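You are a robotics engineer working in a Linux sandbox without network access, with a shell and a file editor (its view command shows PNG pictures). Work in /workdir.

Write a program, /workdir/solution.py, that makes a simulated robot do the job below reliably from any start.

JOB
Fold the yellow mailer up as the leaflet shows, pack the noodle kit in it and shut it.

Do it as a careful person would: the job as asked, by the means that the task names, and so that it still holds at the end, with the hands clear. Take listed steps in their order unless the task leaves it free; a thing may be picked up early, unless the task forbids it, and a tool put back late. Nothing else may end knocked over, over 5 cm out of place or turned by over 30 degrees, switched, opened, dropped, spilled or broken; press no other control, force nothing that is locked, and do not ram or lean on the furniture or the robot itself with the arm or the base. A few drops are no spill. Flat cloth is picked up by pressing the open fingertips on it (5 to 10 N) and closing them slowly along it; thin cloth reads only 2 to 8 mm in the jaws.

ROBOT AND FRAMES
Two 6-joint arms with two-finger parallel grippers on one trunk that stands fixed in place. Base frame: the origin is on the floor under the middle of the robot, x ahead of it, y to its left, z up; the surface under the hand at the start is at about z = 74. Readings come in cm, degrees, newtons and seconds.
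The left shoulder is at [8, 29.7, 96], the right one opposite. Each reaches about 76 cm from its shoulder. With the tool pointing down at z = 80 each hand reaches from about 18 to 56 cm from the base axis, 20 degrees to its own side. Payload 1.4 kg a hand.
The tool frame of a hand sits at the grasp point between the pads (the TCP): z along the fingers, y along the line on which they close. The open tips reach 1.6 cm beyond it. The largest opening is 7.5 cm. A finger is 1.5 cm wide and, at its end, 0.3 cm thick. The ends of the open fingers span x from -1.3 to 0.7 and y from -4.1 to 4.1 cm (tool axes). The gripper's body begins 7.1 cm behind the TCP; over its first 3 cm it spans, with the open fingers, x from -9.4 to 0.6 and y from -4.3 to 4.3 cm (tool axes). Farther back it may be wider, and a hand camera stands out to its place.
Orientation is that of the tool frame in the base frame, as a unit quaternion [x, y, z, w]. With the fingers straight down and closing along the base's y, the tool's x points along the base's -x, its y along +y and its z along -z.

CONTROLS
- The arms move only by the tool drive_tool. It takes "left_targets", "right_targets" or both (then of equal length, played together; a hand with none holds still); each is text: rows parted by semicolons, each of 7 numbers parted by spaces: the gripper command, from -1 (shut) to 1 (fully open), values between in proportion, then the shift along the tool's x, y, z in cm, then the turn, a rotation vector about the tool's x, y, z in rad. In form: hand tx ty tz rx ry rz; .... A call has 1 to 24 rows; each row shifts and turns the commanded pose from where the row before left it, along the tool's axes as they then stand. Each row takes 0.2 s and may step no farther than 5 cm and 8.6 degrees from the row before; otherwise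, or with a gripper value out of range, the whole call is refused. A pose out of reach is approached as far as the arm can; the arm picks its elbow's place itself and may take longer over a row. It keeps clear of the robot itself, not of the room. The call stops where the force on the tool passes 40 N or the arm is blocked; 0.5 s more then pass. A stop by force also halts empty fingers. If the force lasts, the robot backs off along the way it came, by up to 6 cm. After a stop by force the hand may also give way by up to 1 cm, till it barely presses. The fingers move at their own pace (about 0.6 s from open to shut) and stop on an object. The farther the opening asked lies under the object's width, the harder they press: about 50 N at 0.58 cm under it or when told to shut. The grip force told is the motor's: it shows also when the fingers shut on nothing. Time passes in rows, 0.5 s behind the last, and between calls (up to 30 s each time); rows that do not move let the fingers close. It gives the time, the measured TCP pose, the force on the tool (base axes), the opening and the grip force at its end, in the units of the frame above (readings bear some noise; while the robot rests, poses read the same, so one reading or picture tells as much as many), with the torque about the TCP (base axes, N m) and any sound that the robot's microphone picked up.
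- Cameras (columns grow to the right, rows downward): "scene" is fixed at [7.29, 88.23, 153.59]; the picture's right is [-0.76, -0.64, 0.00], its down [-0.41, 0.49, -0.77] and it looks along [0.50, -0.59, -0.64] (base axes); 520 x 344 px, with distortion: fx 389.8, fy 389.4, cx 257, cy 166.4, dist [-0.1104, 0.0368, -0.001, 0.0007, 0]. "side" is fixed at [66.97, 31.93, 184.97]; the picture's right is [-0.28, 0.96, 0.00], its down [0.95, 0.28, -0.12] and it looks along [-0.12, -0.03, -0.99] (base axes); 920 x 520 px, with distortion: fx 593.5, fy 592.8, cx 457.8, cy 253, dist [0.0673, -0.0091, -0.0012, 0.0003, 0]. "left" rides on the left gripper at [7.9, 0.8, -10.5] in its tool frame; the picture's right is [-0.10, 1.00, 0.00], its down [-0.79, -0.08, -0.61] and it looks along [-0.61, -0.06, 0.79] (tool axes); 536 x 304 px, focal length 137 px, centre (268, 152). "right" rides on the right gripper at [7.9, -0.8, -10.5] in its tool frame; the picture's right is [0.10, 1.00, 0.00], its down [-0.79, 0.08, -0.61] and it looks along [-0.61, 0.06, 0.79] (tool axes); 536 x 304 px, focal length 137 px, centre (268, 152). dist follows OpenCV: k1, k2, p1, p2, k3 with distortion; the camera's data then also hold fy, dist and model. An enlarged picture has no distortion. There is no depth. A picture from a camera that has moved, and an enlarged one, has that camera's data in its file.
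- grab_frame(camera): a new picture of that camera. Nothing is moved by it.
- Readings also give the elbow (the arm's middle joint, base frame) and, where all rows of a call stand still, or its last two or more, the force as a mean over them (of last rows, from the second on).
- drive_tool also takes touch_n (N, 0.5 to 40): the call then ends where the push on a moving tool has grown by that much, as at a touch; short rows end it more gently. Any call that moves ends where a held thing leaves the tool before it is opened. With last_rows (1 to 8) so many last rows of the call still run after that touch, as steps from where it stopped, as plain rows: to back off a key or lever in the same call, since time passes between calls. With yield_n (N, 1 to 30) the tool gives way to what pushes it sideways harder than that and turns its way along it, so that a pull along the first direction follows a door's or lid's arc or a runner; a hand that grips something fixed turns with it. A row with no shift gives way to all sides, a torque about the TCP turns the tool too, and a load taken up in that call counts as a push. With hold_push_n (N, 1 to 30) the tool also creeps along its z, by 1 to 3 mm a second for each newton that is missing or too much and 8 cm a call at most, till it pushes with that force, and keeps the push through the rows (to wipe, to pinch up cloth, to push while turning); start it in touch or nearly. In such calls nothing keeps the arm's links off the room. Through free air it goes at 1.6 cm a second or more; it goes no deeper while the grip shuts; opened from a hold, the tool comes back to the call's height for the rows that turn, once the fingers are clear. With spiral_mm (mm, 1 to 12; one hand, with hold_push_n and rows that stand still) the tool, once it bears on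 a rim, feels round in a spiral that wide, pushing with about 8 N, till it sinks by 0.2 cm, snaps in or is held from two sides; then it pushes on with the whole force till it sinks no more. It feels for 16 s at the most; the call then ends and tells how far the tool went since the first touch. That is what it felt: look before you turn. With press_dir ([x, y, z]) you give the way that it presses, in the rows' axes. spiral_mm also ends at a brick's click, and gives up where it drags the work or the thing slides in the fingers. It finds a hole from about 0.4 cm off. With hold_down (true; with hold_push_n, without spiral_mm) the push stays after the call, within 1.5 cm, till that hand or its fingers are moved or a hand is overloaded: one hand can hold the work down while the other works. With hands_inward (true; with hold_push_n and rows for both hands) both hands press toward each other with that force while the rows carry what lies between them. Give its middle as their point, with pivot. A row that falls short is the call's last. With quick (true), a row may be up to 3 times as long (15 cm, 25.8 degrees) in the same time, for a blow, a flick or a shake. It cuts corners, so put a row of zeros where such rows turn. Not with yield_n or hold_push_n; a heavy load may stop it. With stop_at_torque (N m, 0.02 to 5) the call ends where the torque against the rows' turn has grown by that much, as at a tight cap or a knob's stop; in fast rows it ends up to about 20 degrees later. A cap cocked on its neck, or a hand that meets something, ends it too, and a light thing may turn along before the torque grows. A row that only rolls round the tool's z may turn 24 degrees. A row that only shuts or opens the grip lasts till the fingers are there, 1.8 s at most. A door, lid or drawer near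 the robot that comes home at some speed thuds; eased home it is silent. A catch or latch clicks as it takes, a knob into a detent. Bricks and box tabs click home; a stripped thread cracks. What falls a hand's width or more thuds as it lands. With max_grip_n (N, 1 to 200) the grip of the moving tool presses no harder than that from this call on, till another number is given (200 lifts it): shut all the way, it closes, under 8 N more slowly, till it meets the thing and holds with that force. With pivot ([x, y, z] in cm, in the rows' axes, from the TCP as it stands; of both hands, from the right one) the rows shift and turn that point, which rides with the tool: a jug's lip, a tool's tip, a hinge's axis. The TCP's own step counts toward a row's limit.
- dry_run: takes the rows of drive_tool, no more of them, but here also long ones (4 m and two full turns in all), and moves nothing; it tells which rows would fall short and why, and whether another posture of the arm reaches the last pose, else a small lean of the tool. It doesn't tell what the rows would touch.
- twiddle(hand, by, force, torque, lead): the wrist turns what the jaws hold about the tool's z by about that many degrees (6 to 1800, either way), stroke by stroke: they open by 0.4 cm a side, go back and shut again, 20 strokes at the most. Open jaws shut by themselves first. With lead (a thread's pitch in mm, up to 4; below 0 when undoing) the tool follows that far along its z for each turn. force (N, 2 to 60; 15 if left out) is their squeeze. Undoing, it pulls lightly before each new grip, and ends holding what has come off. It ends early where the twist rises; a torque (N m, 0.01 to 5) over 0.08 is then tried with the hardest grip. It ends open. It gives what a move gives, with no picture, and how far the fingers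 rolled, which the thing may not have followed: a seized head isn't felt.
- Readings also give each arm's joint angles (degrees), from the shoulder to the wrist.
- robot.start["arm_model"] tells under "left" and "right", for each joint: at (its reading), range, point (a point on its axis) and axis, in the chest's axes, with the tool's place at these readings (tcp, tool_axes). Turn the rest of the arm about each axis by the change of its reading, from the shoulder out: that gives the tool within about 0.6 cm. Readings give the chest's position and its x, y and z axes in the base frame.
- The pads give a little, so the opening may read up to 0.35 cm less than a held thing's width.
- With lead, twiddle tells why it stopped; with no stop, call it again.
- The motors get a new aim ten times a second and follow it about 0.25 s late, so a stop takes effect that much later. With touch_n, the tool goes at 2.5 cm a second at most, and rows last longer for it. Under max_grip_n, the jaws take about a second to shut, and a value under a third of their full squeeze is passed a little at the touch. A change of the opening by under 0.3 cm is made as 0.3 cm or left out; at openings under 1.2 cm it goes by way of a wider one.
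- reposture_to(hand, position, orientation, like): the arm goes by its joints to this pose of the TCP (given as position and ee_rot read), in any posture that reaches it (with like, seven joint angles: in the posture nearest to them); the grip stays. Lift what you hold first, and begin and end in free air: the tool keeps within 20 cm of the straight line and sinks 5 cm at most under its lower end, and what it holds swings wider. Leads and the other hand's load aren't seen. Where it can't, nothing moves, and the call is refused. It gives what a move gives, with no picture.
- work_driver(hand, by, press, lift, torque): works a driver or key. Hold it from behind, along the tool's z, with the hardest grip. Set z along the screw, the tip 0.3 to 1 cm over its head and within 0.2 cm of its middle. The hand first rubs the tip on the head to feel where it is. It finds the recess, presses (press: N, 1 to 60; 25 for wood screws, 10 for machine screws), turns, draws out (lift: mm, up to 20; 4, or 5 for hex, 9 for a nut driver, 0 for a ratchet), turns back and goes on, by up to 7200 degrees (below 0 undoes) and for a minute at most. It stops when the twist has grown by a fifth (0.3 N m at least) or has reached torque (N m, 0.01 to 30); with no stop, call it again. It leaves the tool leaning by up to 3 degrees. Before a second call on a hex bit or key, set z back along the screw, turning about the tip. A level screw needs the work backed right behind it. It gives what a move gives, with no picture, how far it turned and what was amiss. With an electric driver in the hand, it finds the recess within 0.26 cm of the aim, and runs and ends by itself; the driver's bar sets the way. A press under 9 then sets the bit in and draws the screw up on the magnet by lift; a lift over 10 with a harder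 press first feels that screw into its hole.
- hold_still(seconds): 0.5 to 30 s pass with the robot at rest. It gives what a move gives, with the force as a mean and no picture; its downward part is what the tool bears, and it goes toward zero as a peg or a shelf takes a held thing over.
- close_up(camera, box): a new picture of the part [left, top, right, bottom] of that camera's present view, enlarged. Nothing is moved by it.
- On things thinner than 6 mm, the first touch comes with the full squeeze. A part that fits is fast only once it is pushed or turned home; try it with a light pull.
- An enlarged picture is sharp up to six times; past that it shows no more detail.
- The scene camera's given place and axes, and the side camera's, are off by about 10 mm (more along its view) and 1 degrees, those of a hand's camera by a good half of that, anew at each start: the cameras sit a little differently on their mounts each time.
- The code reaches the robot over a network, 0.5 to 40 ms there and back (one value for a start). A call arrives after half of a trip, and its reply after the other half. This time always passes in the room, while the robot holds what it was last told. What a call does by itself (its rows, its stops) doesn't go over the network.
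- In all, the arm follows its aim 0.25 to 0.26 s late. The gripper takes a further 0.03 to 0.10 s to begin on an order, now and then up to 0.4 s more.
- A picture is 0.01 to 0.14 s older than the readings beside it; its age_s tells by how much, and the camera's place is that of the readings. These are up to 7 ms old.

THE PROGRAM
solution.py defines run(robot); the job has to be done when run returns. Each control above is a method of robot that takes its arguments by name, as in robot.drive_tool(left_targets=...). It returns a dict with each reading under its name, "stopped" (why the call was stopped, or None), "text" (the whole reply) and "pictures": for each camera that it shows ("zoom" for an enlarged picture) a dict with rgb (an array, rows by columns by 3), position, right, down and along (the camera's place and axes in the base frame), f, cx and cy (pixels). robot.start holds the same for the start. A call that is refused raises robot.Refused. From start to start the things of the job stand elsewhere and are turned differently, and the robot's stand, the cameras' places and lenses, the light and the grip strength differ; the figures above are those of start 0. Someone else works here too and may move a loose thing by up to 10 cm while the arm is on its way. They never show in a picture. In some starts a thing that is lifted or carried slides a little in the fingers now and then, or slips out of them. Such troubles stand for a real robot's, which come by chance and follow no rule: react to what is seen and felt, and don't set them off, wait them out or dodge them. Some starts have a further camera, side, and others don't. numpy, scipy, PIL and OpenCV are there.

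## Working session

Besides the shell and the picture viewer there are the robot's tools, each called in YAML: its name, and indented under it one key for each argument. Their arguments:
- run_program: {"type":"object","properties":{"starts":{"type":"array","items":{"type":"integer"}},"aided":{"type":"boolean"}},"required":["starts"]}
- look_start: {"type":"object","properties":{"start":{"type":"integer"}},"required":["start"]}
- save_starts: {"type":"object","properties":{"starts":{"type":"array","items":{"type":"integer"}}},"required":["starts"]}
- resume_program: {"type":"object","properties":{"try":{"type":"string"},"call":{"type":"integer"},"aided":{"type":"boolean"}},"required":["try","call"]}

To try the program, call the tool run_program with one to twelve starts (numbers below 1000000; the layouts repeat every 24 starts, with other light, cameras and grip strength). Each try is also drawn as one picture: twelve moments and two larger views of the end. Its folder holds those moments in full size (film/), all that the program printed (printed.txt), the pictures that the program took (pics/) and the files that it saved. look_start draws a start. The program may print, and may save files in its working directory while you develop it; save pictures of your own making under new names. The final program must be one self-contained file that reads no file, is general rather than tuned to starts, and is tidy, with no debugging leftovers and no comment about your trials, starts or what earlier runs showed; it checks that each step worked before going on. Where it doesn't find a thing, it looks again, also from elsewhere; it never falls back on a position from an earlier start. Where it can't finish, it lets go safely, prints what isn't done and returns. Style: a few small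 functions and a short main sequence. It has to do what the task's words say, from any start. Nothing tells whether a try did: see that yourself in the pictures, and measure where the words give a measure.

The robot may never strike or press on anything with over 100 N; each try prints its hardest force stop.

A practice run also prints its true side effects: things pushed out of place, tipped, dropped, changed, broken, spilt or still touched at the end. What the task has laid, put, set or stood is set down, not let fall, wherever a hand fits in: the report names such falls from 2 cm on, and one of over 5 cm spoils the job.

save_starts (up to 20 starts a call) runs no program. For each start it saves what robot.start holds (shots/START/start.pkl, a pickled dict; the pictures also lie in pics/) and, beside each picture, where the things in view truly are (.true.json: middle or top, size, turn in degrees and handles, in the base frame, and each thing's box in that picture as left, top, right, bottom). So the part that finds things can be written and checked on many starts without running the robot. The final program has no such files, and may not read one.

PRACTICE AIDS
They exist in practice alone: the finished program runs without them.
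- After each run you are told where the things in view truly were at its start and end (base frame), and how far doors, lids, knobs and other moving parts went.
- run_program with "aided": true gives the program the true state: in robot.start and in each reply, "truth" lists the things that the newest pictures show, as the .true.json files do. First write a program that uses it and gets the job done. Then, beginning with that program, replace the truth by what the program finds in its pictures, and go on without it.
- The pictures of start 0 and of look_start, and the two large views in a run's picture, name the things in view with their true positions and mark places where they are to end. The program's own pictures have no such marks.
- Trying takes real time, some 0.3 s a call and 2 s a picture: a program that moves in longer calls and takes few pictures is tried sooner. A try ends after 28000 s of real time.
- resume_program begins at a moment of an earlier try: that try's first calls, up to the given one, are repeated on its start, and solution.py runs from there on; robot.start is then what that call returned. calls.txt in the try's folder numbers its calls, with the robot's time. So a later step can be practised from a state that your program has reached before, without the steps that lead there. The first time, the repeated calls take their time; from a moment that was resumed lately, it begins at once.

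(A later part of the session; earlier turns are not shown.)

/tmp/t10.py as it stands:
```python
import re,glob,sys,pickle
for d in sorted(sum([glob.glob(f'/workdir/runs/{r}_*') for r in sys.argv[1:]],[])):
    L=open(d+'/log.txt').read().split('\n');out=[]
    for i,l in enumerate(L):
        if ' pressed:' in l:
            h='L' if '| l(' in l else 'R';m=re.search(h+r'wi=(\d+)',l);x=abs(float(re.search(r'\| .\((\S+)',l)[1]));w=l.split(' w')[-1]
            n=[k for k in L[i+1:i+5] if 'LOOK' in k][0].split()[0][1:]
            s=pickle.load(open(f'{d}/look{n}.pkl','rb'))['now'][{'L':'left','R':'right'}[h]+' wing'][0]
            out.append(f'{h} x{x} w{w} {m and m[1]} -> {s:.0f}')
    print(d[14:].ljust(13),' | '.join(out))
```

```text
truly, parts that move: yellow mailer left outer wall turns from 90 (shut) to 0 (open) degrees: -0 at the start, -0 to 90.4 on the way, 89.6 at the end; yellow mailer left wall top turns from 90 (shut) to 0 (open) degrees: -0 at the start, -0 to 103.4 on the way, 87.4 at the end; yellow mailer left inner wall turns from 90 (shut) to 0 (open) degrees: -0 at the start, -0 to 107.1 on the way, 91.9 at the end; yellow mailer left front ear turns from 90 (shut) to 0 (open) degrees: -0 at the start, -14.4 to 152.8 on the way, 89.6 at the end; yellow mailer left back ear turns from 90 (shut) to 0 (open) degrees: 0 at the start, -26.6 to 154.9 on the way, 89.6 at the end; yellow mailer front wall turns from 90 (shut) to 0 (open) degrees: 0 at the start, 0 to 145.1 on the way, 89.4 at the end; yellow mailer back wall turns from 90 (shut) to 0 (open) degrees: -0 at the start, -0 to 148.7 on the way, 90.4 at the end; yellow mailer left lid wing turns from 90 (shut) to 0 (open) degrees: 0 at the start, -16.9 to 158.5 on the way, 94.2 at the end
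The noodle kit is packed and the mailer is shut.

start 49: the program ran to its end; ended at 1137 s after 636 calls; force stops 0; side effects: none; picture: runs/149_start49/film.png
truly, at the start (base frame, cm): yellow mailer middle [51.2, 14.7, 74.1], turned 30.0 degrees; noodle kit middle [54.0, -11.8, 75.9], turned -44.0 degrees; yellow mailer inside top [51.0, 15.1, 74.2], turned 30.0 degrees; yellow mailer left lid wing middle [31.0, 25.6, 74.1], turned to 0.0 degrees (shut 90.0, open 0.0); yellow mailer left back ear middle [35.0, 16.4, 74.1], turned to 0.0 degrees (shut 90.0, open 0.0); yellow mailer lid middle [41.6, 31.4, 74.1], turned to 0.0 degrees (shut 90.0, open 0.0); yellow mailer back wall middle [46.4, 23.1, 74.1], turned to -0.0 degrees (shut 90.0, open 0.0); yellow mailer left outer wall middle [39.4, 7.9, 74.1], turned to -0.0 degrees (shut 90.0, open 0.0); yellow mailer left wall top middle [36.5, 6.2, 74.1], turned to 0.0 degrees (shut 90.0, open 0.0); yellow mailer tuck flap middle [37.0, 39.5, 74.1], turned to 0.0 degrees (shut 90.0, open 0.0); yellow mailer left inner wall middle [33.7, 4.6, 74.1], turned to -0.0 degrees (shut 90.0, open 0.0); yellow mailer right lid wing middle [52.0, 37.7, 74.1], turned to 0.0 degrees (shut 90.0, open 0.0); yellow mailer left front ear middle [44.5, -0.2, 74.1], turned to -0.0 degrees (shut 90.0, open 0.0); yellow mailer right back ear middle [58.0, 29.7, 74.1], turned to 0.0 degrees (shut 90.0, open 0.0); yellow mailer front wall middle [56.1, 6.4, 74.1], turned to 0.0 degrees (shut 90.0, open 0.0); yellow mailer right outer wall middle [63.1, 21.6, 74.1], turned to 0.0 degrees (shut 90.0, open 0.0)
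truly, at the end (base frame, cm): yellow mailer middle [43.1, 0.4, 74.1], turned -90.0 degrees; noodle kit middle [41.9, 0.5, 76.1], turned 91.0 degrees; yellow mailer left wall top middle [43.1, 10.7, 80.3], turned to 87.0 degrees (shut 90.0, open 0.0); yellow mailer right wall top middle [43.1, -10.0, 80.3], turned to 87.8 degrees (shut 90.0, open 0.0); yellow mailer left outer wall middle [43.1, 11.0, 77.2], turned to 89.6 degrees (shut 90.0, open 0.0); yellow mailer left lid wing middle [43.1, 10.0, 77.7], turned to 93.3 degrees (shut 90.0, open 0.0); yellow mailer left inner wall middle [43.1, 10.4, 77.3], turned to 92.3 degrees (shut 90.0, open 0.0); yellow mailer right outer wall middle [43.1, -10.2, 77.2], turned to 89.6 degrees (shut 90.0, open 0.0); yellow mailer right lid wing middle [43.0, -9.3, 77.7], turned to 93.5 degrees (shut 90.0, open 0.0); yellow mailer right inner wall middle [43.1, -9.7, 77.3], turned to 91.5 degrees (shut 90.0, open 0.0); yellow mailer lid middle [43.2, 0.4, 80.1], turned to 91.5 degrees (shut 90.0, open 0.0); yellow mailer back wall middle [49.7, 0.3, 77.2], turned to 90.3 degrees (shut 90.0, open 0.0); yellow mailer tuck flap middle [36.7, 0.4, 77.1], turned to 88.1 degrees (shut 90.0, open 0.0); yellow mailer front wall middle [36.5, 0.4, 77.2], turned to 89.4 degrees (shut 90.0, open 0.0)
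truly, parts that move: yellow mailer left lid wing turns from 90 (shut) to 0 (open) degrees: 0 at the start, -17.1 to 157.1 on the way, 93.3 at the end; yellow mailer left back ear turns from 90 (shut) to 0 (open) degrees: 0 at the start, -23.5 to 151.5 on the way, 89.6 at the end; yellow mailer lid turns from 90 (shut) to 0 (open) degrees: 0 at the start, -10 to 91.5 on the way, 91.5 at the end; yellow mailer back wall turns from 90 (shut) to 0 (open) degrees: -0 at the start, -0 to 147.6 on the way, 90.3 at the end; yellow mailer left outer wall turns from 90 (shut) to 0 (open) degrees: -0 at the start, -0.3 to 90.4 on the way, 89.6 at the end; yellow mailer left wall top turns from 90 (shut) to 0 (open) degrees: 0 at the start, -1 to 103.6 on the way, 87 at the end; yellow mailer tuck flap turns from 90 (shut) to 0 (open) degrees: 0 at the start, 0 to 119.6 on the way, 88.1 at the end; yellow mailer left inner wall turns from 90 (shut) to 0 (open) degrees: -0 at the start, -1 to 106.3 on the way, 92.3 at the end
The noodle kit is packed and the mailer is shut.

start 26: the program ran to its end; ended at 1123 s after 632 calls; force stops 0; side effects: none; picture: runs/149_start26/film.png
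truly, at the start (base frame, cm): yellow mailer middle [46.1, 30.6, 74.1], turned 26.0 degrees; noodle kit middle [48.4, -11.9, 75.9], turned -155.0 degrees; yellow mailer inside top [45.9, 31.0, 74.2], turned 26.0 degrees; yellow mailer left back ear middle [29.9, 33.5, 74.1], turned to 0.0 degrees (shut 90.0, open 0.0); yellow mailer left lid wing middle [26.7, 43.0, 74.1], turned to 0.0 degrees (shut 90.0, open 0.0); yellow mailer left outer wall middle [33.7, 24.7, 74.1], turned to -0.0 degrees (shut 90.0, open 0.0); yellow mailer left wall top middle [30.7, 23.3, 74.1], turned to -0.0 degrees (shut 90.0, open 0.0); yellow mailer left inner wall middle [27.8, 21.8, 74.1], turned to -0.0 degrees (shut 90.0, open 0.0); yellow mailer back wall middle [41.9, 39.4, 74.1], turned to -0.0 degrees (shut 90.0, open 0.0); yellow mailer lid middle [37.7, 48.0, 74.1], turned to 0.0 degrees (shut 90.0, open 0.0); yellow mailer left front ear middle [38.2, 16.3, 74.1], turned to -0.0 degrees (shut 90.0, open 0.0); yellow mailer tuck flap middle [33.7, 56.4, 74.1], turned to 0.0 degrees (shut 90.0, open 0.0); yellow mailer front wall middle [50.3, 21.9, 74.1], turned to 0.0 degrees (shut 90.0, open 0.0); yellow mailer right lid wing middle [48.5, 53.5, 74.1], turned to 0.0 degrees (shut 90.0, open 0.0); yellow mailer right back ear middle [53.9, 45.0, 74.1], turned to 0.0 degrees (shut 90.0, open 0.0); yellow mailer right outer wall middle [58.4, 36.6, 74.1], turned to 0.0 degrees (shut 90.0, open 0.0)
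truly, at the end (base frame, cm): yellow mailer middle [43.1, 0.1, 74.1], turned -90.0 degrees; noodle kit middle [42.5, 0.0, 76.1], turned -89.0 degrees; yellow mailer inside top [43.5, 0.1, 74.2], turned -90.0 degrees; yellow mailer left wall top middle [43.0, 10.5, 80.3], turned to 87.9 degrees (shut 90.0, open 0.0); yellow mailer right wall top middle [43.2, -10.3, 80.3], turned to 87.8 degrees (shut 90.0, open 0.0); yellow mailer left outer wall middle [43.0, 10.7, 77.2], turned to 89.6 degrees (shut 90.0, open 0.0); yellow mailer right outer wall middle [43.2, -10.5, 77.2], turned to 89.6 degrees (shut 90.0, open 0.0); yellow mailer left lid wing middle [42.9, 9.7, 77.7], turned to 92.9 degrees (shut 90.0, open 0.0); yellow mailer right lid wing middle [43.1, -9.5, 77.7], turned to 93.9 degrees (shut 90.0, open 0.0); yellow mailer left inner wall middle [43.0, 10.2, 77.3], turned to 91.5 degrees (shut 90.0, open 0.0); yellow mailer right inner wall middle [43.2, -10.0, 77.3], turned to 91.5 degrees (shut 90.0, open 0.0); yellow mailer lid middle [43.2, 0.1, 80.1], turned to 91.5 degrees (shut 90.0, open 0.0); yellow mailer tuck flap middle [36.7, 0.0, 77.1], turned to 88.1 degrees (shut 90.0, open 0.0); yellow mailer front wall middle [36.5, 0.0, 77.2], turned to 89.4 degrees (shut 90.0, open 0.0)
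truly, parts that move: yellow mailer left back ear turns from 90 (shut) to 0 (open) degrees: 0 at the start, -27.4 to 148.4 on the way, 89.6 at the end; yellow mailer left lid wing turns from 90 (shut) to 0 (open) degrees: 0 at the start, -16.4 to 156.6 on the way, 92.9 at the end; yellow mailer left outer wall turns from 90 (shut) to 0 (open) degrees: -0 at the start, -0 to 90.4 on the way, 89.6 at the end; yellow mailer left wall top turns from 90 (shut) to 0 (open) degrees: -0 at the start, -0 to 103.6 on the way, 87.9 at the end; yellow mailer left inner wall turns from 90 (shut) to 0 (open) degrees: -0 at the start, -0 to 109.6 on the way, 91.5 at the end; yellow mailer back wall turns from 90 (shut) to 0 (open) degrees: -0 at the start, -0 to 149 on the way, 91.2 at the end; yellow mailer lid turns from 90 (shut) to 0 (open) degrees: 0 at the start, -8.5 to 91.5 on the way, 91.5 at the end; yellow mailer left front ear turns from 90 (shut) to 0 (open) degrees: -0 at the start, -7.3 to 152.5 on the way, 89.6 at the end
The noodle kit is packed and the mailer is shut.

start 31: the program ran to its end; ended at 1215 s after 679 calls; force stops 0; side effects: none; picture: runs/149_start31/film.png
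truly, at the start (base frame, cm): yellow mailer middle [45.9, 27.1, 74.1], turned -62.0 degrees; noodle kit middle [55.8, -16.2, 75.9], turned -62.0 degrees; yellow mailer inside top [46.2, 27.2, 74.2], turned -62.0 degrees; yellow mailer front wall middle [37.3, 22.5, 74.1], turned to 0.0 degrees (shut 90.0, open 0.0); yellow mailer left front ear middle [31.1, 34.3, 74.1], turned to -0.0 degrees (shut 90.0, open 0.0); yellow mailer left outer wall middle [39.4, 39.1, 74.1], turned to 0.0 degrees (shut 90.0, open 0.0); yellow mailer left wall top middle [37.8, 42.1, 74.1], turned to 0.0 degrees (shut 90.0, open 0.0); yellow mailer left inner wall middle [36.2, 45.0, 74.1], turned to 0.0 degrees (shut 90.0, open 0.0); yellow mailer right front ear middle [43.7, 10.8, 74.1], turned to -0.0 degrees (shut 90.0, open 0.0); yellow mailer right outer wall middle [52.3, 15.0, 74.1], turned to 0.0 degrees (shut 90.0, open 0.0); yellow mailer back wall middle [54.4, 31.7, 74.1], turned to -0.0 degrees (shut 90.0, open 0.0); yellow mailer left back ear middle [48.0, 43.3, 74.1], turned to 0.0 degrees (shut 90.0, open 0.0); yellow mailer right wall top middle [53.9, 12.1, 74.1], turned to 0.0 degrees (shut 90.0, open 0.0); yellow mailer right inner wall middle [55.5, 9.2, 74.1], turned to 0.0 degrees (shut 90.0, open 0.0); yellow mailer right back ear middle [60.6, 19.9, 74.1], turned to 0.0 degrees (shut 90.0, open 0.0); yellow mailer lid middle [62.8, 36.2, 74.1], turned to 0.0 degrees (shut 90.0, open 0.0)
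truly, at the end (base frame, cm): yellow mailer middle [42.7, 0.5, 74.1], turned -91.0 degrees; noodle kit middle [42.7, 0.7, 76.1], turned 90.0 degrees; yellow mailer inside top [43.1, 0.5, 74.2], turned -91.0 degrees; yellow mailer left wall top middle [42.8, 10.9, 80.3], turned to 87.3 degrees (shut 90.0, open 0.0); yellow mailer right wall top middle [42.6, -9.9, 80.3], turned to 87.4 degrees (shut 90.0, open 0.0); yellow mailer left outer wall middle [42.8, 11.1, 77.2], turned to 89.6 degrees (shut 90.0, open 0.0); yellow mailer left lid wing middle [42.7, 10.1, 77.7], turned to 93.0 degrees (shut 90.0, open 0.0); yellow mailer right outer wall middle [42.6, -10.1, 77.2], turned to 89.6 degrees (shut 90.0, open 0.0); yellow mailer right lid wing middle [42.6, -9.1, 77.7], turned to 93.9 degrees (shut 90.0, open 0.0); yellow mailer right inner wall middle [42.6, -9.6, 77.3], turned to 91.9 degrees (shut 90.0, open 0.0); yellow mailer lid middle [42.8, 0.5, 80.1], turned to 91.4 degrees (shut 90.0, open 0.0); yellow mailer tuck flap middle [36.3, 0.6, 77.1], turned to 88.1 degrees (shut 90.0, open 0.0); yellow mailer front wall middle [36.1, 0.6, 77.2], turned to 89.4 degrees (shut 90.0, open 0.0)
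truly, parts that move: yellow mailer front wall turns from 90 (shut) to 0 (open) degrees: 0 at the start, 0 to 143.7 on the way, 89.4 at the end; yellow mailer left front ear turns from 90 (shut) to 0 (open) degrees: -0 at the start, -11.7 to 151.4 on the way, 89.6 at the end; yellow mailer left outer wall turns from 90 (shut) to 0 (open) degrees: 0 at the start, 0 to 90.4 on the way, 89.6 at the end; yellow mailer left wall top turns from 90 (shut) to 0 (open) degrees: 0 at the start, 0 to 103.2 on the way, 87.3 at the end; yellow mailer left inner wall turns from 90 (shut) to 0 (open) degrees: 0 at the start, 0 to 110 on the way, 92.1 at the end; yellow mailer right front ear turns from 90 (shut) to 0 (open) degrees: -0 at the start, -11.7 to 151.1 on the way, 89.6 at the end; yellow mailer right outer wall turns from 90 (shut) to 0 (open) degrees: 0 at the start, 0 to 90.4 on the way, 89.6 at the end; yellow mailer back wall turns from 90 (shut) to 0 (open) degrees: -0 at the start, -0 to 145.6 on the way, 91.2 at the end
The noodle kit is packed and the mailer is shut.

start 36: the program ran to its end; ended at 1135 s after 663 calls; force stops 0; side effects: none; picture: runs/149_start36/film.png
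truly, at the start (base frame, cm): yellow mailer middle [47.0, 31.4, 74.1], turned 19.0 degrees; noodle kit middle [46.6, -10.5, 75.9], turned 66.0 degrees; yellow mailer inside top [46.9, 31.8, 74.2], turned 19.0 degrees; yellow mailer left outer wall middle [34.1, 27.1, 74.1], turned to 0.0 degrees (shut 90.0, open 0.0); yellow mailer left back ear middle [31.4, 36.2, 74.1], turned to 0.0 degrees (shut 90.0, open 0.0); yellow mailer left wall top middle [30.9, 26.0, 74.1], turned to 0.0 degrees (shut 90.0, open 0.0); yellow mailer left inner wall middle [27.8, 24.9, 74.1], turned to 0.0 degrees (shut 90.0, open 0.0); yellow mailer back wall middle [43.9, 40.6, 74.1], turned to -0.0 degrees (shut 90.0, open 0.0); yellow mailer left front ear middle [37.5, 18.1, 74.1], turned to -0.0 degrees (shut 90.0, open 0.0); yellow mailer left lid wing middle [29.3, 46.1, 74.1], turned to 0.0 degrees (shut 90.0, open 0.0); yellow mailer front wall middle [50.1, 22.3, 74.1], turned to 0.0 degrees (shut 90.0, open 0.0); yellow mailer lid middle [40.9, 49.7, 74.1], turned to 0.0 degrees (shut 90.0, open 0.0); yellow mailer right back ear middle [56.6, 44.7, 74.1], turned to 0.0 degrees (shut 90.0, open 0.0); yellow mailer right outer wall middle [60.0, 35.8, 74.1], turned to 0.0 degrees (shut 90.0, open 0.0); yellow mailer tuck flap middle [37.9, 58.5, 74.1], turned to -0.0 degrees (shut 90.0, open 0.0); yellow mailer right front ear middle [62.7, 26.6, 74.1], turned to -0.0 degrees (shut 90.0, open 0.0)
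truly, at the end (base frame, cm): yellow mailer middle [47.1, 0.8, 74.1], turned -80.0 degrees; noodle kit middle [46.3, -0.2, 76.1], turned 99.0 degrees; yellow mailer left lid wing middle [45.8, 10.4, 84.0], turned to 93.1 degrees (shut 90.0, open 0.0); yellow mailer left wall top middle [45.3, 11.1, 80.3], turned to 87.8 degrees (shut 90.0, open 0.0); yellow mailer right lid wing middle [49.0, -8.6, 84.0], turned to 93.1 degrees (shut 90.0, open 0.0); yellow mailer right wall top middle [48.8, -9.4, 80.3], turned to 87.8 degrees (shut 90.0, open 0.0); yellow mailer left outer wall middle [45.3, 11.3, 77.2], turned to 89.6 degrees (shut 90.0, open 0.0); yellow mailer left inner wall middle [45.4, 10.8, 77.3], turned to 91.5 degrees (shut 90.0, open 0.0); yellow mailer right outer wall middle [48.8, -9.6, 77.2], turned to 89.6 degrees (shut 90.0, open 0.0); yellow mailer right inner wall middle [48.7, -9.1, 77.3], turned to 91.5 degrees (shut 90.0, open 0.0); yellow mailer tuck flap middle [42.7, 0.1, 89.3], turned to 72.2 degrees (shut 90.0, open 0.0); yellow mailer lid middle [49.4, 1.2, 85.3], turned to 38.2 degrees (shut 90.0, open 0.0); yellow mailer back wall middle [53.5, 1.9, 77.2], turned to 91.2 degrees (shut 90.0, open 0.0); yellow mailer front wall middle [40.5, -0.3, 77.2], turned to 90.0 degrees (shut 90.0, open 0.0)
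truly, parts that move: yellow mailer left outer wall turns from 90 (shut) to 0 (open) degrees: 0 at the start, 0 to 90.4 on the way, 89.6 at the end; yellow mailer left back ear turns from 90 (shut) to 0 (open) degrees: 0 at the start, -23.8 to 151.4 on the way, 89.6 at the end; yellow mailer left wall top turns from 90 (shut) to 0 (open) degrees: 0 at the start, 0 to 103.9 on the way, 87.8 at the end; yellow mailer left inner wall turns from 90 (shut) to 0 (open) degrees: 0 at the start, 0 to 108.8 on the way, 91.5 at the end; yellow mailer back wall turns from 90 (shut) to 0 (open) degrees: -0 at the start, -0 to 147.8 on the way, 91.2 at the end; yellow mailer left front ear turns from 90 (shut) to 0 (open) degrees: -0 at the start, -0.9 to 152.8 on the way, 89.6 at the end; yellow mailer left lid wing turns from 90 (shut) to 0 (open) degrees: 0 at the start, -17.6 to 157.1 on the way, 93.1 at the end; yellow mailer front wall turns from 90 (shut) to 0 (open) degrees: 0 at the start, -0.1 to 137.6 on the way, 90 at the end
The job is not finished; not folded: lid, tuck.

start 37: the program ran to its end; ended at 1089 s after 598 calls; force stops 0; side effects: none; picture: runs/149_start37/film.png
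truly, at the start (base frame, cm): yellow mailer middle [43.5, 24.5, 74.1], turned 21.0 degrees; noodle kit middle [43.0, -21.6, 75.9], turned -56.0 degrees; yellow mailer inside top [43.4, 24.9, 74.2], turned 21.0 degrees; yellow mailer left back ear middle [27.7, 28.8, 74.1], turned to 0.0 degrees (shut 90.0, open 0.0); yellow mailer left outer wall middle [30.7, 19.7, 74.1], turned to -0.0 degrees (shut 90.0, open 0.0); yellow mailer left wall top middle [27.6, 18.5, 74.1], turned to -0.0 degrees (shut 90.0, open 0.0); yellow mailer left inner wall middle [24.5, 17.4, 74.1], turned to -0.0 degrees (shut 90.0, open 0.0); yellow mailer back wall middle [40.1, 33.6, 74.1], turned to -0.0 degrees (shut 90.0, open 0.0); yellow mailer left lid wing middle [25.3, 38.5, 74.1], turned to 0.0 degrees (shut 90.0, open 0.0); yellow mailer left front ear middle [34.4, 10.9, 74.1], turned to -0.0 degrees (shut 90.0, open 0.0); yellow mailer lid middle [36.7, 42.6, 74.1], turned to 0.0 degrees (shut 90.0, open 0.0); yellow mailer front wall middle [46.9, 15.5, 74.1], turned to 0.0 degrees (shut 90.0, open 0.0); yellow mailer right back ear middle [52.6, 38.1, 74.1], turned to 0.0 degrees (shut 90.0, open 0.0); yellow mailer tuck flap middle [33.4, 51.3, 74.1], turned to -0.0 degrees (shut 90.0, open 0.0); yellow mailer right outer wall middle [56.3, 29.3, 74.1], turned to 0.0 degrees (shut 90.0, open 0.0); yellow mailer right lid wing middle [48.0, 47.1, 74.1], turned to 0.0 degrees (shut 90.0, open 0.0)
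truly, at the end (base frame, cm): yellow mailer middle [42.9, 0.5, 74.1], turned -90.0 degrees; noodle kit middle [42.3, 0.0, 76.1], turned 90.0 degrees; yellow mailer left wall top middle [42.8, 10.8, 80.3], turned to 87.7 degrees (shut 90.0, open 0.0); yellow mailer right wall top middle [42.9, -9.9, 80.3], turned to 87.5 degrees (shut 90.0, open 0.0); yellow mailer left outer wall middle [42.8, 11.1, 77.2], turned to 89.6 degrees (shut 90.0, open 0.0); yellow mailer left lid wing middle [42.7, 10.0, 77.7], turned to 93.8 degrees (shut 90.0, open 0.0); yellow mailer right outer wall middle [42.9, -10.2, 77.2], turned to 89.6 degrees (shut 90.0, open 0.0); yellow mailer right lid wing middle [42.8, -9.2, 77.7], turned to 93.3 degrees (shut 90.0, open 0.0); yellow mailer right inner wall middle [42.9, -9.6, 77.3], turned to 91.8 degrees (shut 90.0, open 0.0); yellow mailer lid middle [42.9, 0.5, 80.1], turned to 91.5 degrees (shut 90.0, open 0.0); yellow mailer back wall middle [49.4, 0.5, 77.2], turned to 90.4 degrees (shut 90.0, open 0.0); yellow mailer tuck flap middle [36.5, 0.4, 77.1], turned to 88.1 degrees (shut 90.0, open 0.0); yellow mailer front wall middle [36.2, 0.4, 77.2], turned to 89.4 degrees (shut 90.0, open 0.0); leaflet middle [78.4, 47.2, 87.3], turned -84.0 degrees
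truly, parts that move: yellow mailer left back ear turns from 90 (shut) to 0 (open) degrees: 0 at the start, -14.9 to 148 on the way, 89.6 at the end; yellow mailer left outer wall turns from 90 (shut) to 0 (open) degrees: -0 at the start, -0 to 90.4 on the way, 89.6 at the end; yellow mailer left wall top turns from 90 (shut) to 0 (open) degrees: -0 at the start, -0 to 103.3 on the way, 87.7 at the end; yellow mailer left inner wall turns from 90 (shut) to 0 (open) degrees: -0 at the start, -0 to 115 on the way, 91.6 at the end; yellow mailer back wall turns from 90 (shut) to 0 (open) degrees: -0 at the start, -0 to 145.3 on the way, 90.4 at the end; yellow mailer left lid wing turns from 90 (shut) to 0 (open) degrees: 0 at the start, -18 to 158 on the way, 93.8 at the end; yellow mailer left front ear turns from 90 (shut) to 0 (open) degrees: -0 at the start, -10.9 to 151.6 on the way, 89.6 at the end; yellow mailer lid turns from 90 (shut) to 0 (open) degrees: 0 at the start, -8.6 to 91.5 on the way, 91.5 at the end
The noodle kit is packed and the mailer is shut.

start 23: the program ran to its end; ended at 1267 s after 722 calls; force stops 0; side effects: none; picture: runs/149_start23/film.png
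truly, at the start (base frame, cm): yellow mailer middle [46.8, 17.3, 74.1], turned -137.0 degrees; noodle kit middle [58.9, -24.4, 75.9], turned -83.0 degrees; yellow mailer inside top [47.0, 17.0, 74.2], turned -137.0 degrees; yellow mailer front wall middle [40.1, 24.3, 74.1], turned to 0.0 degrees (shut 90.0, open 0.0); yellow mailer right front ear middle [30.5, 15.1, 74.1], turned to -0.0 degrees (shut 90.0, open 0.0); yellow mailer left front ear middle [49.9, 33.4, 74.1], turned to -0.0 degrees (shut 90.0, open 0.0); yellow mailer right outer wall middle [36.8, 7.9, 74.1], turned to 0.0 degrees (shut 90.0, open 0.0); yellow mailer right wall top middle [34.4, 5.6, 74.1], turned to 0.0 degrees (shut 90.0, open 0.0); yellow mailer left outer wall middle [56.7, 26.7, 74.1], turned to 0.0 degrees (shut 90.0, open 0.0); yellow mailer right inner wall middle [32.0, 3.3, 74.1], turned to 0.0 degrees (shut 90.0, open 0.0); yellow mailer back wall middle [53.4, 10.2, 74.1], turned to -0.0 degrees (shut 90.0, open 0.0); yellow mailer left wall top middle [59.1, 29.0, 74.1], turned to 0.0 degrees (shut 90.0, open 0.0); yellow mailer right back ear middle [43.7, 1.2, 74.1], turned to 0.0 degrees (shut 90.0, open 0.0); yellow mailer left inner wall middle [61.5, 31.2, 74.1], turned to 0.0 degrees (shut 90.0, open 0.0); yellow mailer left back ear middle [63.0, 19.5, 74.1], turned to 0.0 degrees (shut 90.0, open 0.0); yellow mailer lid middle [60.0, 3.3, 74.1], turned to 0.0 degrees (shut 90.0, open 0.0)
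truly, at the end (base frame, cm): yellow mailer middle [43.3, 0.5, 74.1], turned -89.0 degrees; noodle kit middle [42.8, 0.5, 76.1], turned 91.0 degrees; yellow mailer left wall top middle [43.0, 10.8, 80.3], turned to 87.4 degrees (shut 90.0, open 0.0); yellow mailer right wall top middle [43.5, -9.9, 80.3], turned to 87.6 degrees (shut 90.0, open 0.0); yellow mailer left outer wall middle [43.0, 11.1, 77.2], turned to 89.6 degrees (shut 90.0, open 0.0); yellow mailer left lid wing middle [43.0, 10.1, 77.7], turned to 93.9 degrees (shut 90.0, open 0.0); yellow mailer left inner wall middle [43.0, 10.6, 77.3], turned to 91.9 degrees (shut 90.0, open 0.0); yellow mailer right outer wall middle [43.5, -10.1, 77.2], turned to 89.6 degrees (shut 90.0, open 0.0); yellow mailer right lid wing middle [43.4, -9.1, 77.7], turned to 93.5 degrees (shut 90.0, open 0.0); yellow mailer right inner wall middle [43.5, -9.6, 77.3], turned to 91.7 degrees (shut 90.0, open 0.0); yellow mailer lid middle [43.4, 0.5, 80.1], turned to 91.5 degrees (shut 90.0, open 0.0); yellow mailer back wall middle [49.9, 0.6, 77.2], turned to 90.3 degrees (shut 90.0, open 0.0); yellow mailer tuck flap middle [36.9, 0.3, 77.1], turned to 88.1 degrees (shut 90.0, open 0.0); yellow mailer front wall middle [36.6, 0.3, 77.2], turned to 89.4 degrees (shut 90.0, open 0.0); leaflet middle [80.0, 48.3, 87.3], turned -91.0 degrees
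truly, parts that move: yellow mailer front wall turns from 90 (shut) to 0 (open) degrees: 0 at the start, 0 to 143.5 on the way, 89.4 at the end; yellow mailer right front ear turns from 90 (shut) to 0 (open) degrees: -0 at the start, -11.3 to 152.7 on the way, 89.6 at the end; yellow mailer left front ear turns from 90 (shut) to 0 (open) degrees: -0 at the start, -11.3 to 152.3 on the way, 89.6 at the end; yellow mailer right outer wall turns from 90 (shut) to 0 (open) degrees: 0 at the start, 0 to 90.4 on the way, 89.6 at the end; yellow mailer right wall top turns from 90 (shut) to 0 (open) degrees: 0 at the start, -0.1 to 103.3 on the way, 87.6 at the end; yellow mailer left outer wall turns from 90 (shut) to 0 (open) degrees: 0 at the start, 0 to 90.4 on the way, 89.6 at the end; yellow mailer right inner wall turns from 90 (shut) to 0 (open) degrees: 0 at the start, -0.2 to 106.9 on the way, 91.7 at the end; yellow mailer back wall turns from 90 (shut) to 0 (open) degrees: -0 at the start, -0 to 148.7 on the way, 90.3 at the end
The noodle kit is packed and the mailer is shut.

start 41: the program ran to its end; ended at 1117 s after 616 calls; force stops 0; side effects: none; picture: runs/149_start41/film.png
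truly, at the start (base frame, cm): yellow mailer middle [37.7, 4.2, 74.1], turned -75.0 degrees; noodle kit middle [39.2, -22.9, 76.0], turned 86.0 degrees; yellow mailer inside top [38.1, 4.3, 74.2], turned -75.0 degrees; yellow mailer left outer wall middle [34.1, 17.4, 74.1], turned to 0.0 degrees (shut 90.0, open 0.0); yellow mailer right front ear middle [32.0, -11.2, 74.1], turned to 0.0 degrees (shut 90.0, open 0.0); yellow mailer left front ear middle [25.0, 14.5, 74.1], turned to 0.0 degrees (shut 90.0, open 0.0); yellow mailer front wall middle [28.4, 1.6, 74.1], turned to 0.0 degrees (shut 90.0, open 0.0); yellow mailer right inner wall middle [43.1, -15.4, 74.1], turned to -0.0 degrees (shut 90.0, open 0.0); yellow mailer right wall top middle [42.2, -12.2, 74.1], turned to -0.0 degrees (shut 90.0, open 0.0); yellow mailer left wall top middle [33.2, 20.6, 74.1], turned to -0.0 degrees (shut 90.0, open 0.0); yellow mailer right outer wall middle [41.3, -9.0, 74.1], turned to 0.0 degrees (shut 90.0, open 0.0); yellow mailer left inner wall middle [32.4, 23.8, 74.1], turned to -0.0 degrees (shut 90.0, open 0.0); yellow mailer left back ear middle [43.4, 19.5, 74.1], turned to 0.0 degrees (shut 90.0, open 0.0); yellow mailer back wall middle [47.1, 6.7, 74.1], turned to -0.0 degrees (shut 90.0, open 0.0); yellow mailer right back ear middle [50.4, -6.1, 74.1], turned to 0.0 degrees (shut 90.0, open 0.0); yellow mailer left lid wing middle [53.4, 21.0, 74.1], turned to 0.0 degrees (shut 90.0, open 0.0)
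truly, at the end (base frame, cm): yellow mailer middle [43.2, 0.0, 74.1], turned -89.0 degrees; noodle kit middle [42.6, -0.4, 76.1], turned 91.0 degrees; yellow mailer inside top [43.6, 0.0, 74.2], turned -89.0 degrees; yellow mailer left wall top middle [43.1, 10.3, 80.3], turned to 87.7 degrees (shut 90.0, open 0.0); yellow mailer right wall top middle [43.3, -10.4, 80.3], turned to 88.0 degrees (shut 90.0, open 0.0); yellow mailer left outer wall middle [43.1, 10.6, 77.2], turned to 89.6 degrees (shut 90.0, open 0.0); yellow mailer left lid wing middle [43.0, 9.6, 77.7], turned to 93.9 degrees (shut 90.0, open 0.0); yellow mailer right outer wall middle [43.3, -10.6, 77.2], turned to 89.6 degrees (shut 90.0, open 0.0); yellow mailer right inner wall middle [43.3, -10.1, 77.3], turned to 91.4 degrees (shut 90.0, open 0.0); yellow mailer lid middle [43.3, 0.0, 80.1], turned to 91.5 degrees (shut 90.0, open 0.0); yellow mailer tuck flap middle [36.8, -0.1, 77.1], turned to 88.1 degrees (shut 90.0, open 0.0); yellow mailer front wall middle [36.6, -0.1, 77.2], turned to 89.4 degrees (shut 90.0, open 0.0); leaflet middle [76.2, 49.6, 87.3], turned -93.0 degrees
truly, parts that move: yellow mailer left outer wall turns from 90 (shut) to 0 (open) degrees: 0 at the start, 0 to 90.4 on the way, 89.6 at the end; yellow mailer right front ear turns from 90 (shut) to 0 (open) degrees: 0 at the start, -10.3 to 151.4 on the way, 89.6 at the end; yellow mailer left front ear turns from 90 (shut) to 0 (open) degrees: 0 at the start, -10.3 to 151.6 on the way, 89.6 at the end; yellow mailer front wall turns from 90 (shut) to 0 (open) degrees: 0 at the start, 0 to 143.1 on the way, 89.4 at the end; yellow mailer right inner wall turns from 90 (shut) to 0 (open) degrees: -0 at the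 start, -0 to 110.8 on the way, 91.4 at the end; yellow mailer right wall top turns from 90 (shut) to 0 (open) degrees: -0 at the start, -0 to 103.4 on the way, 88 at the end; yellow mailer left wall top turns from 90 (shut) to 0 (open) degrees: -0 at the start, -0.2 to 104 on the way, 87.7 at the end; yellow mailer right outer wall turns from 90 (shut) to 0 (open) degrees: 0 at the start, 0 to 90.4 on the way, 89.6 at the end
The noodle kit is packed and the mailer is shut.

start 42: the program ran to its end; ended at 1185 s after 660 calls; force stops 0; side effects: none; picture: runs/149_start42/film.png
truly, at the start (base frame, cm): yellow mailer middle [41.1, 21.1, 74.1], turned -108.0 degrees; noodle kit middle [53.3, -15.8, 75.9], turned -18.0 degrees; yellow mailer inside top [41.5, 21.0, 74.2], turned -108.0 degrees; yellow mailer front wall middle [31.9, 24.0, 74.1], turned to 0.0 degrees (shut 90.0, open 0.0); yellow mailer right front ear middle [28.0, 11.3, 74.1], turned to -0.0 degrees (shut 90.0, open 0.0); yellow mailer right outer wall middle [37.0, 8.0, 74.1], turned to 0.0 degrees (shut 90.0, open 0.0); yellow mailer left front ear middle [36.0, 36.7, 74.1], turned to -0.0 degrees (shut 90.0, open 0.0); yellow mailer left outer wall middle [45.2, 34.1, 74.1], turned to 0.0 degrees (shut 90.0, open 0.0); yellow mailer right wall top middle [35.9, 4.9, 74.1], turned to 0.0 degrees (shut 90.0, open 0.0); yellow mailer back wall middle [50.3, 18.2, 74.1], turned to -0.0 degrees (shut 90.0, open 0.0); yellow mailer left wall top middle [46.2, 37.3, 74.1], turned to 0.0 degrees (shut 90.0, open 0.0); yellow mailer right inner wall middle [35.0, 1.7, 74.1], turned to 0.0 degrees (shut 90.0, open 0.0); yellow mailer right back ear middle [46.2,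 5.5, 74.1], turned to 0.0 degrees (shut 90.0, open 0.0); yellow mailer left back ear middle [54.2, 30.9, 74.1], turned to 0.0 degrees (shut 90.0, open 0.0); yellow mailer left inner wall middle [47.2, 40.5, 74.1], turned to 0.0 degrees (shut 90.0, open 0.0); yellow mailer lid middle [59.5, 15.3, 74.1], turned to 0.0 degrees (shut 90.0, open 0.0)
truly, at the end (base frame, cm): yellow mailer middle [43.3, 0.5, 74.1], turned -89.0 degrees; noodle kit middle [42.5, 0.2, 76.1], turned 91.0 degrees; yellow mailer left wall top middle [43.1, 10.9, 80.3], turned to 87.5 degrees (shut 90.0, open 0.0); yellow mailer right wall top middle [43.5, -9.9, 80.3], turned to 87.9 degrees (shut 90.0, open 0.0); yellow mailer left outer wall middle [43.1, 11.1, 77.2], turned to 89.6 degrees (shut 90.0, open 0.0); yellow mailer left lid wing middle [43.1, 10.2, 77.7], turned to 92.8 degrees (shut 90.0, open 0.0); yellow mailer left inner wall middle [43.2, 10.6, 77.3], turned to 91.9 degrees (shut 90.0, open 0.0); yellow mailer right outer wall middle [43.5, -10.1, 77.2], turned to 89.6 degrees (shut 90.0, open 0.0); yellow mailer right lid wing middle [43.4, -9.1, 77.7], turned to 92.5 degrees (shut 90.0, open 0.0); yellow mailer right inner wall middle [43.4, -9.6, 77.3], turned to 91.4 degrees (shut 90.0, open 0.0); yellow mailer lid middle [43.4, 0.5, 80.1], turned to 91.5 degrees (shut 90.0, open 0.0); yellow mailer back wall middle [49.9, 0.6, 77.2], turned to 90.3 degrees (shut 90.0, open 0.0); yellow mailer tuck flap middle [36.9, 0.4, 77.1], turned to 88.1 degrees (shut 90.0, open 0.0); yellow mailer front wall middle [36.7, 0.4, 77.2], turned to 89.4 degrees (shut 90.0, open 0.0)
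truly, parts that move: yellow mailer front wall turns from 90 (shut) to 0 (open) degrees: 0 at the start, 0 to 142.9 on the way, 89.4 at the end; yellow mailer right front ear turns from 90 (shut) to 0 (open) degrees: -0 at the start, -10 to 151.6 on the way, 89.6 at the end; yellow mailer right outer wall turns from 90 (shut) to 0 (open) degrees: 0 at the start, 0 to 90.4 on the way, 89.6 at the end; yellow mailer left front ear turns from 90 (shut) to 0 (open) degrees: -0 at the start, -10 to 151.2 on the way, 89.6 at the end; yellow mailer left outer wall turns from 90 (shut) to 0 (open) degrees: 0 at the start, 0 to 90.4 on the way, 89.6 at the end; yellow mailer right wall top turns from 90 (shut) to 0 (open) degrees: 0 at the start, 0 to 103.4 on the way, 87.9 at the end; yellow mailer back wall turns from 90 (shut) to 0 (open) degrees: -0 at the start, -0 to 149 on the way, 90.3 at the end; yellow mailer left wall top turns from 90 (shut) to 0 (open) degrees: 0 at the start, -0.1 to 103.8 on the way, 87.5 at the end
The noodle kit is packed and the mailer is shut.

start 48: the program ran to its end; ended at 1224 s after 669 calls; force stops 0; side effects: none; picture: runs/149_start48/film.png
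truly, at the start (base frame, cm): yellow mailer middle [39.9, 20.8, 74.1], turned -85.0 degrees; noodle kit middle [71.5, -6.4, 75.9], turned 150.0 degrees; yellow mailer inside top [40.2, 20.8, 74.2], turned -85.0 degrees; yellow mailer front wall middle [30.2, 20.0, 74.1], turned to 0.0 degrees (shut 90.0, open 0.0); yellow mailer left front ear middle [29.2, 33.3, 74.1], turned to -0.0 degrees (shut 90.0, open 0.0); yellow mailer left outer wall middle [38.7, 34.4, 74.1], turned to 0.0 degrees (shut 90.0, open 0.0); yellow mailer left wall top middle [38.5, 37.7, 74.1], turned to 0.0 degrees (shut 90.0, open 0.0); yellow mailer right front ear middle [31.4, 6.7, 74.1], turned to -0.0 degrees (shut 90.0, open 0.0); yellow mailer left inner wall middle [38.2, 41.0, 74.1], turned to 0.0 degrees (shut 90.0, open 0.0); yellow mailer back wall middle [49.5, 21.6, 74.1], turned to -0.0 degrees (shut 90.0, open 0.0); yellow mailer right outer wall middle [41.0, 7.1, 74.1], turned to 0.0 degrees (shut 90.0, open 0.0); yellow mailer left back ear middle [48.3, 34.8, 74.1], turned to 0.0 degrees (shut 90.0, open 0.0); yellow mailer right wall top middle [41.2, 3.8, 74.1], turned to 0.0 degrees (shut 90.0, open 0.0); yellow mailer right back ear middle [50.5, 8.3, 74.1], turned to 0.0 degrees (shut 90.0, open 0.0); yellow mailer right inner wall middle [41.5, 0.5, 74.1], turned to 0.0 degrees (shut 90.0, open 0.0); yellow mailer lid middle [59.1, 22.4, 74.1], turned to 0.0 degrees (shut 90.0, open 0.0)
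truly, at the end (base frame, cm): yellow mailer middle [43.9, 0.0, 74.1], turned -90.0 degrees; noodle kit middle [43.6, 0.6, 76.1], turned -90.0 degrees; yellow mailer inside top [44.3, 0.0, 74.2], turned -90.0 degrees; yellow mailer left wall top middle [43.9, 10.4, 80.3], turned to 87.1 degrees (shut 90.0, open 0.0); yellow mailer right wall top middle [43.9, -10.3, 80.3], turned to 87.3 degrees (shut 90.0, open 0.0); yellow mailer left outer wall middle [43.9, 10.6, 77.2], turned to 89.6 degrees (shut 90.0, open 0.0); yellow mailer left lid wing middle [43.8, 9.7, 77.7], turned to 92.1 degrees (shut 90.0, open 0.0); yellow mailer right outer wall middle [43.9, -10.6, 77.2], turned to 89.6 degrees (shut 90.0, open 0.0); yellow mailer right lid wing middle [43.8, -9.5, 77.7], turned to 94.4 degrees (shut 90.0, open 0.0); yellow mailer right inner wall middle [43.9, -10.1, 77.3], turned to 92.0 degrees (shut 90.0, open 0.0); yellow mailer lid middle [44.0, 0.0, 80.1], turned to 91.5 degrees (shut 90.0, open 0.0); yellow mailer tuck flap middle [37.5, 0.0, 77.1], turned to 88.1 degrees (shut 90.0, open 0.0); yellow mailer front wall middle [37.2, 0.0, 77.2], turned to 89.4 degrees (shut 90.0, open 0.0)
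truly, parts that move: yellow mailer front wall turns from 90 (shut) to 0 (open) degrees: 0 at the start, 0 to 144 on the way, 89.4 at the end; yellow mailer left front ear turns from 90 (shut) to 0 (open) degrees: -0 at the start, -12.2 to 151.8 on the way, 89.6 at the end; yellow mailer left outer wall turns from 90 (shut) to 0 (open) degrees: 0 at the start, 0 to 90.4 on the way, 89.6 at the end; yellow mailer left wall top turns from 90 (shut) to 0 (open) degrees: 0 at the start, -0.1 to 103.8 on the way, 87.1 at the end; yellow mailer right front ear turns from 90 (shut) to 0 (open) degrees: -0 at the start, -12.2 to 152.2 on the way, 89.6 at the end; yellow mailer left inner wall turns from 90 (shut) to 0 (open) degrees: 0 at the start, 0 to 104.9 on the way, 92.2 at the end; yellow mailer back wall turns from 90 (shut) to 0 (open) degrees: -0 at the start, -0 to 146.6 on the way, 91.2 at the end; yellow mailer right outer wall turns from 90 (shut) to 0 (open) degrees: 0 at the start, 0 to 90.4 on the way, 89.6 at the end
The noodle kit is packed and the mailer is shut.
```

```bash
cd /workdir; python3 /tmp/t10.py 149; awk '/== pack/{p=1} p' runs/149_start36/log.txt | cut -c1-190 | head -90
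```

```text
149_start20   R x5.4 w2.14 158 -> 94 | L x5.2 w2.12 158 -> 94
149_start22   R x5.2 w2.24 157 -> 93 | L x5.1 w2.41 157 -> 93
149_start23   R x5.3 w2.14 158 -> 94 | L x5.4 w2.14 158 -> 94
149_start26   R x5.1 w2.16 158 -> 94 | L x5.6 w2.16 157 -> 93
149_start31   R x4.9 w2.28 158 -> 94 | L x5.6 w2.16 157 -> 93
149_start36   R x5.3 w2.14 157 -> 93 | L x5.2 w2.27 157 -> 93
149_start37   R x5.2 w2.27 157 -> 94 | L x5.3 w2.17 158 -> 94
149_start38   R x5.1 w2.25 157 -> 94 | L x5.7 w2.15 156 -> 93
149_start41   R x5.2 w2.34 156 -> 93 | L x5.2 w2.16 158 -> 94
149_start42   R x5.7 w2.18 156 -> 93 | L x5.3 w2.29 156 -> 93
149_start48   R x5.1 w2.12 159 -> 95 | L x5.6 w2.30 155 -> 92
149_start49   R x5.3 w2.14 158 -> 94 | L x5.0 w2.27 157 -> 94
== pack @515 t=918
#518 wings pinched: M(41.9 0.3 -91 0) Lwi=1 Rwi=-1  | l(-13.2 6.6 13.5) lag(-0.2 -0.3 0.0) F(-1 1 0) w0.14 | r(13.2 6.5 13.6) lag(0.0 0.2 -0.1) F(-1 1 0) w0.14
#521 wings in: M(42.3 0.2 -90 0) Lwi=98 li=2  | l(-9.3 3.2 13.4) lag(0.0 -0.6 -0.2) F(-3 -1 2) w0.14 | r(8.8 2.9 13.6) lag(0.3 -0.3 -0.4) F(0 -1 2) w0.14
  afresh left [-0.65  0.08 -0.06]
#527 LOOK 0.93 (41.9 0.1 -89) err(-0.2 -0.1 1.0) LBea=81/90? LFea=85/90 Lri=95/88 Lsi=97/90 Lwi=58/54 RBea=84/90? RFea=96/90? Rli=97/92 Rwi=56/56
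== wings @527 t=942
#533 LOOK 1.08 (41.8 0.1 -89) err(-0.2 -0.1 0.3) LBea=81/90? LFea=85/90? Lri=96/88 Lsi=99/90 RBea=83/90? RFea=96/90? Rli=97/92
#537 pressed: M(42.0 0.2 -89 0) Lwi=54 Rwi=157 li=1  | r(5.3 5.3 14.2) lag(0.0 0.0 0.1) F(1 -0 -1) w2.14
#543 LOOK 0.93 (41.9 0.1 -89) err(-0.1 -0.1 -0.0) LBea=81/90? LFea=84/90? Lri=96/88 Lsi=100/90 RBea=82/90? RFea=96/90? Rli=98/92 Rwi=81/93
== right wing @543 t=981
#549 LOOK 0.80 (41.6 0.2 -90) err(-0.3 0.0 -0.7) LBea=81/90? LFea=85/90? Lri=95/88 Lsi=100/90 RBea=82/90? RFea=96/90? Rli=98/92 Rwi=81/93
#553 pressed: Lwi=157 Rwi=93  | l(-5.2 5.4 14.3) lag(0.0 -0.1 -0.0) F(-0 -1 -1) w2.27
#559 LOOK 0.94 (41.8 0.3 -89) err(-0.1 0.1 0.1) LBea=81/90? LFea=85/90? Lri=95/88 Lsi=100/90 Lwi=95/93 RBea=82/90? RFea=96/90? Rli=98/92 Rwi=81/93
== left wing @559 t=1018
#563 tuck pinched: M(42.8 0.2 -88 0) Lwi=93 li=5 tu=10  | r(0.9 5.1 20.6) lag(0.0 0.2 -0.1) F(-0 0 2) w0.14
#566 tuck over: M(42.9 0.5 -89 3) ba=87 li=-9 tu=104  | r(1.0 8.9 18.5) lag(0.1 0.0 -1.7) F(1 0 5) w0.14
#571 LOOK 0.93 (42.1 0.4 -89) err(-0.2 -0.1 0.4) LBea=82/90? LFea=85/90? Lri=96/88 Lsi=100/90 RBea=83/90? RFea=96/90? Rli=98/92 Rwi=81/93 tu=66/61
== tuck @571 t=1050
#574 [ 1. 66.  2.]: M(42.3 0.5 -89 0) ba=91 li=1 tu=63  | r(1.7 5.4 20.9) lag(0.3 0.3 0.0) F(-1 2 2) w4.66
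#576 [  1. 100.   1.]: tu=95  | r(1.6 4.9 19.1) lag(0.1 0.2 0.1) F(-0 2 3) w4.21
#578 [ 15. 112.]: li=13 tu=108  | r(1.6 2.0 17.3) lag(0.1 0.3 -0.1) F(1 1 2) w3.34
#580 [ 30 120]: li=26 tu=121  | r(1.3 0.2 15.2) lag(0.3 0.1 -0.3) F(-1 1 3) w3.34
#582 [ 45 120]: li=43 tu=123  | r(1.4 -2.0 12.9) lag(0.5 0.1 -0.1) F(-1 0 2) w3.34
#584 [ 55 120]: li=53  | r(1.6 -3.0 11.4) lag(0.5 0.2 -0.1) F(-2 0 1) w3.34
#586 [ 62 120]: li=60  | r(1.5 -3.6 10.2) lag(0.5 0.4 -0.0) F(-1 -1 1) w3.34
#588 [ 69 120]: M(42.7 0.6 -89 0) li=63 tu=125  | r(1.5 -3.8 9.6) lag(0.7 -0.0 -0.5) F(-0 -0 2) w3.34
#590 [ 75 115]:  | r(1.3 -3.9 9.1) lag(0.9 -0.8 -1.7) F(0 -1 6) w3.68
#592 CAUGHT: tu=114  | l(-22.7 2.6 19.2) lag(0.2 0.0 -0.2) F(0 1 0) w7.45 | r(1.1 -4.0 8.9) lag(1.4 -1.9 -2.2) F(2 -0 7) w4.69
  trouble in not folded: lid, tuck a hand got caught
#597 LOOK 0.94 (41.2 0.0 -95) err(-0.1 0.0 0.6) LBea=84/90? LFea=85/90? Lri=95/88 Lsi=99/90 li=37/36 RBea=83/90? RFea=96/90? Rli=98/92 Rwi=81/93 tu=71/73
#600 [37. 71.  2.]: M(41.3 0.0 -96 0) li=36 tu=73  | r(1.5 -2.0 16.1) lag(-0.1 0.5 0.0) F(1 -1 -0) w5.26
#602 [ 37. 100.   1.]: li=40 tu=95  | r(1.4 -1.6 14.7) lag(0.1 0.7 0.1) F(1 -0 0) w4.68
#604 [ 37. 112.]: M(42.6 0.1 -91 0) tu=90  | r(1.5 -2.5 14.4) lag(0.1 0.4 0.0) F(0 -2 0) w3.85
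#606 [ 45 120]: li=52 tu=96  | r(1.4 -3.5 12.8) lag(0.2 0.6 0.2) F(-2 1 1) w3.28
#608 [ 55 120]: li=58  | r(1.4 -4.3 11.5) lag(0.2 0.5 0.2) F(-0 -1 1) w3.50
#610 [ 62 120]: li=63  | r(1.4 -4.9 10.4) lag(0.3 0.4 0.1) F(1 -1 1) w3.50
#612 [ 69 120]: tu=109  | r(1.2 -4.6 9.9) lag(0.5 -0.3 -0.8) F(1 -1 4) w3.50
#614 CAUGHT: tu=116  | l(-23.1 1.8 19.2) lag(0.2 0.0 -0.2) F(-0 -0 1) w7.45 | r(1.0 -4.8 9.5) lag(0.9 -1.2 -2.3) F(-0 1 5) w3.55
  trouble in not folded: lid, tuck a hand got caught
#619 LOOK 0.97 (42.7 0.1 -90) err(-0.1 -0.1 0.8) fr=95/90 LBea=85/90? Lri=95/88 Lsi=98/90 RBea=83/90? RFea=96/90 Rli=98/92 Rwi=82/93
#622 [37. 75.  2.]: li=38 tu=72  | r(1.6 -1.8 16.1) lag(0.1 0.5 -0.0) F(0 -1 0) w5.45
#624 [ 37. 100.   1.]: M(43.2 0.2 -89 0) li=44 tu=84  | r(1.4 -1.9 14.9) lag(0.2 0.5 -0.1) F(-1 1 1) w4.62
#626 [ 37. 112.]: M(43.8 0.3 -88 0) li=47  | r(1.5 -2.4 14.5) lag(0.3 0.6 -0.2) F(-0 -1 2) w3.73
#628 [ 45 120]: M(45.0 0.3 -85 0) li=54 tu=86  | r(1.3 -4.0 12.7) lag(0.2 0.4 0.1) F(-1 1 0) w3.44
#630 [ 55 120]: li=58 tu=84  | r(1.2 -5.0 11.7) lag(0.2 0.3 -0.0) F(-0 0 1) w3.44
#632 [ 62 120]: li=63 tu=90  | r(1.1 -5.4 10.6) lag(0.2 -0.1 -0.3) F(-0 1 1) w3.44
#634 [ 69 120]: tu=101  | r(0.8 -5.3 10.1) lag(0.5 -0.9 -1.3) F(1 1 5) w3.47
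#636 CAUGHT: tu=109  | l(-22.7 1.9 19.2) lag(0.2 -0.0 -0.2) F(-0 -1 -0) w7.45 | r(0.9 -5.4 9.7) lag(0.8 -2.0 -3.0) F(1 2 7) w3.50
  trouble in not folded: lid, tuck a hand got caught
#641 LOOK 1.00 (44.9 0.4 -84) err(-0.1 0.1 0.6) LBea=86/90? Lri=95/88 Lsi=98/90 RBea=84/90? RFea=96/90 Rli=97/92 Rwi=82/93 tu=80/72
#644 [35. 80.  2.]: li=38 tu=72  | r(1.4 -1.3 16.1) lag(0.2 0.5 -0.1) F(1 -1 -0) w5.42
#646 [ 35. 100.   1.]: li=45 tu=85  | r(1.5 -1.3 15.0) lag(0.1 0.7 0.0) F(-1 0 2) w4.84
#648 [ 35. 112.]: M(46.5 0.7 -81 0) tu=81  | r(1.4 -2.4 14.6) lag(0.2 0.6 0.0) F(-1 -2 0) w3.74
#650 [ 45 120]: li=56 tu=85  | r(1.4 -3.7 12.8) lag(0.3 0.8 0.3) F(1 1 1) w3.66
#652 [ 55 120]: M(47.1 0.8 -80 0) li=59  | r(1.3 -4.8 11.5) lag(0.3 0.5 0.3) F(-0 1 1) w3.66
#654 [ 62 120]: li=63 tu=88  | r(1.3 -5.3 10.5) lag(0.3 0.3 0.1) F(0 0 1) w3.66
#656 [ 69 120]: tu=103  | r(1.1 -5.1 10.1) lag(0.4 -0.5 -0.9) F(1 -0 4) w3.41
#658 CAUGHT: tu=109  | l(-22.4 1.8 19.2) lag(0.2 -0.1 -0.2) F(-0 0 -1) w7.45 | r(1.0 -5.2 9.6) lag(0.6 -1.6 -2.5) F(1 3 6) w3.77
  trouble in not folded: lid, tuck a hand got caught
#663 LOOK 1.02 (47.0 0.9 -81) err(-0.1 0.1 -0.5) LFea=85/90? Lri=94/88 Lsi=97/90 RBea=85/90? RFea=96/90 Rli=97/92 Rwi=82/93
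TROUBLE not folded: lid, tuck
```

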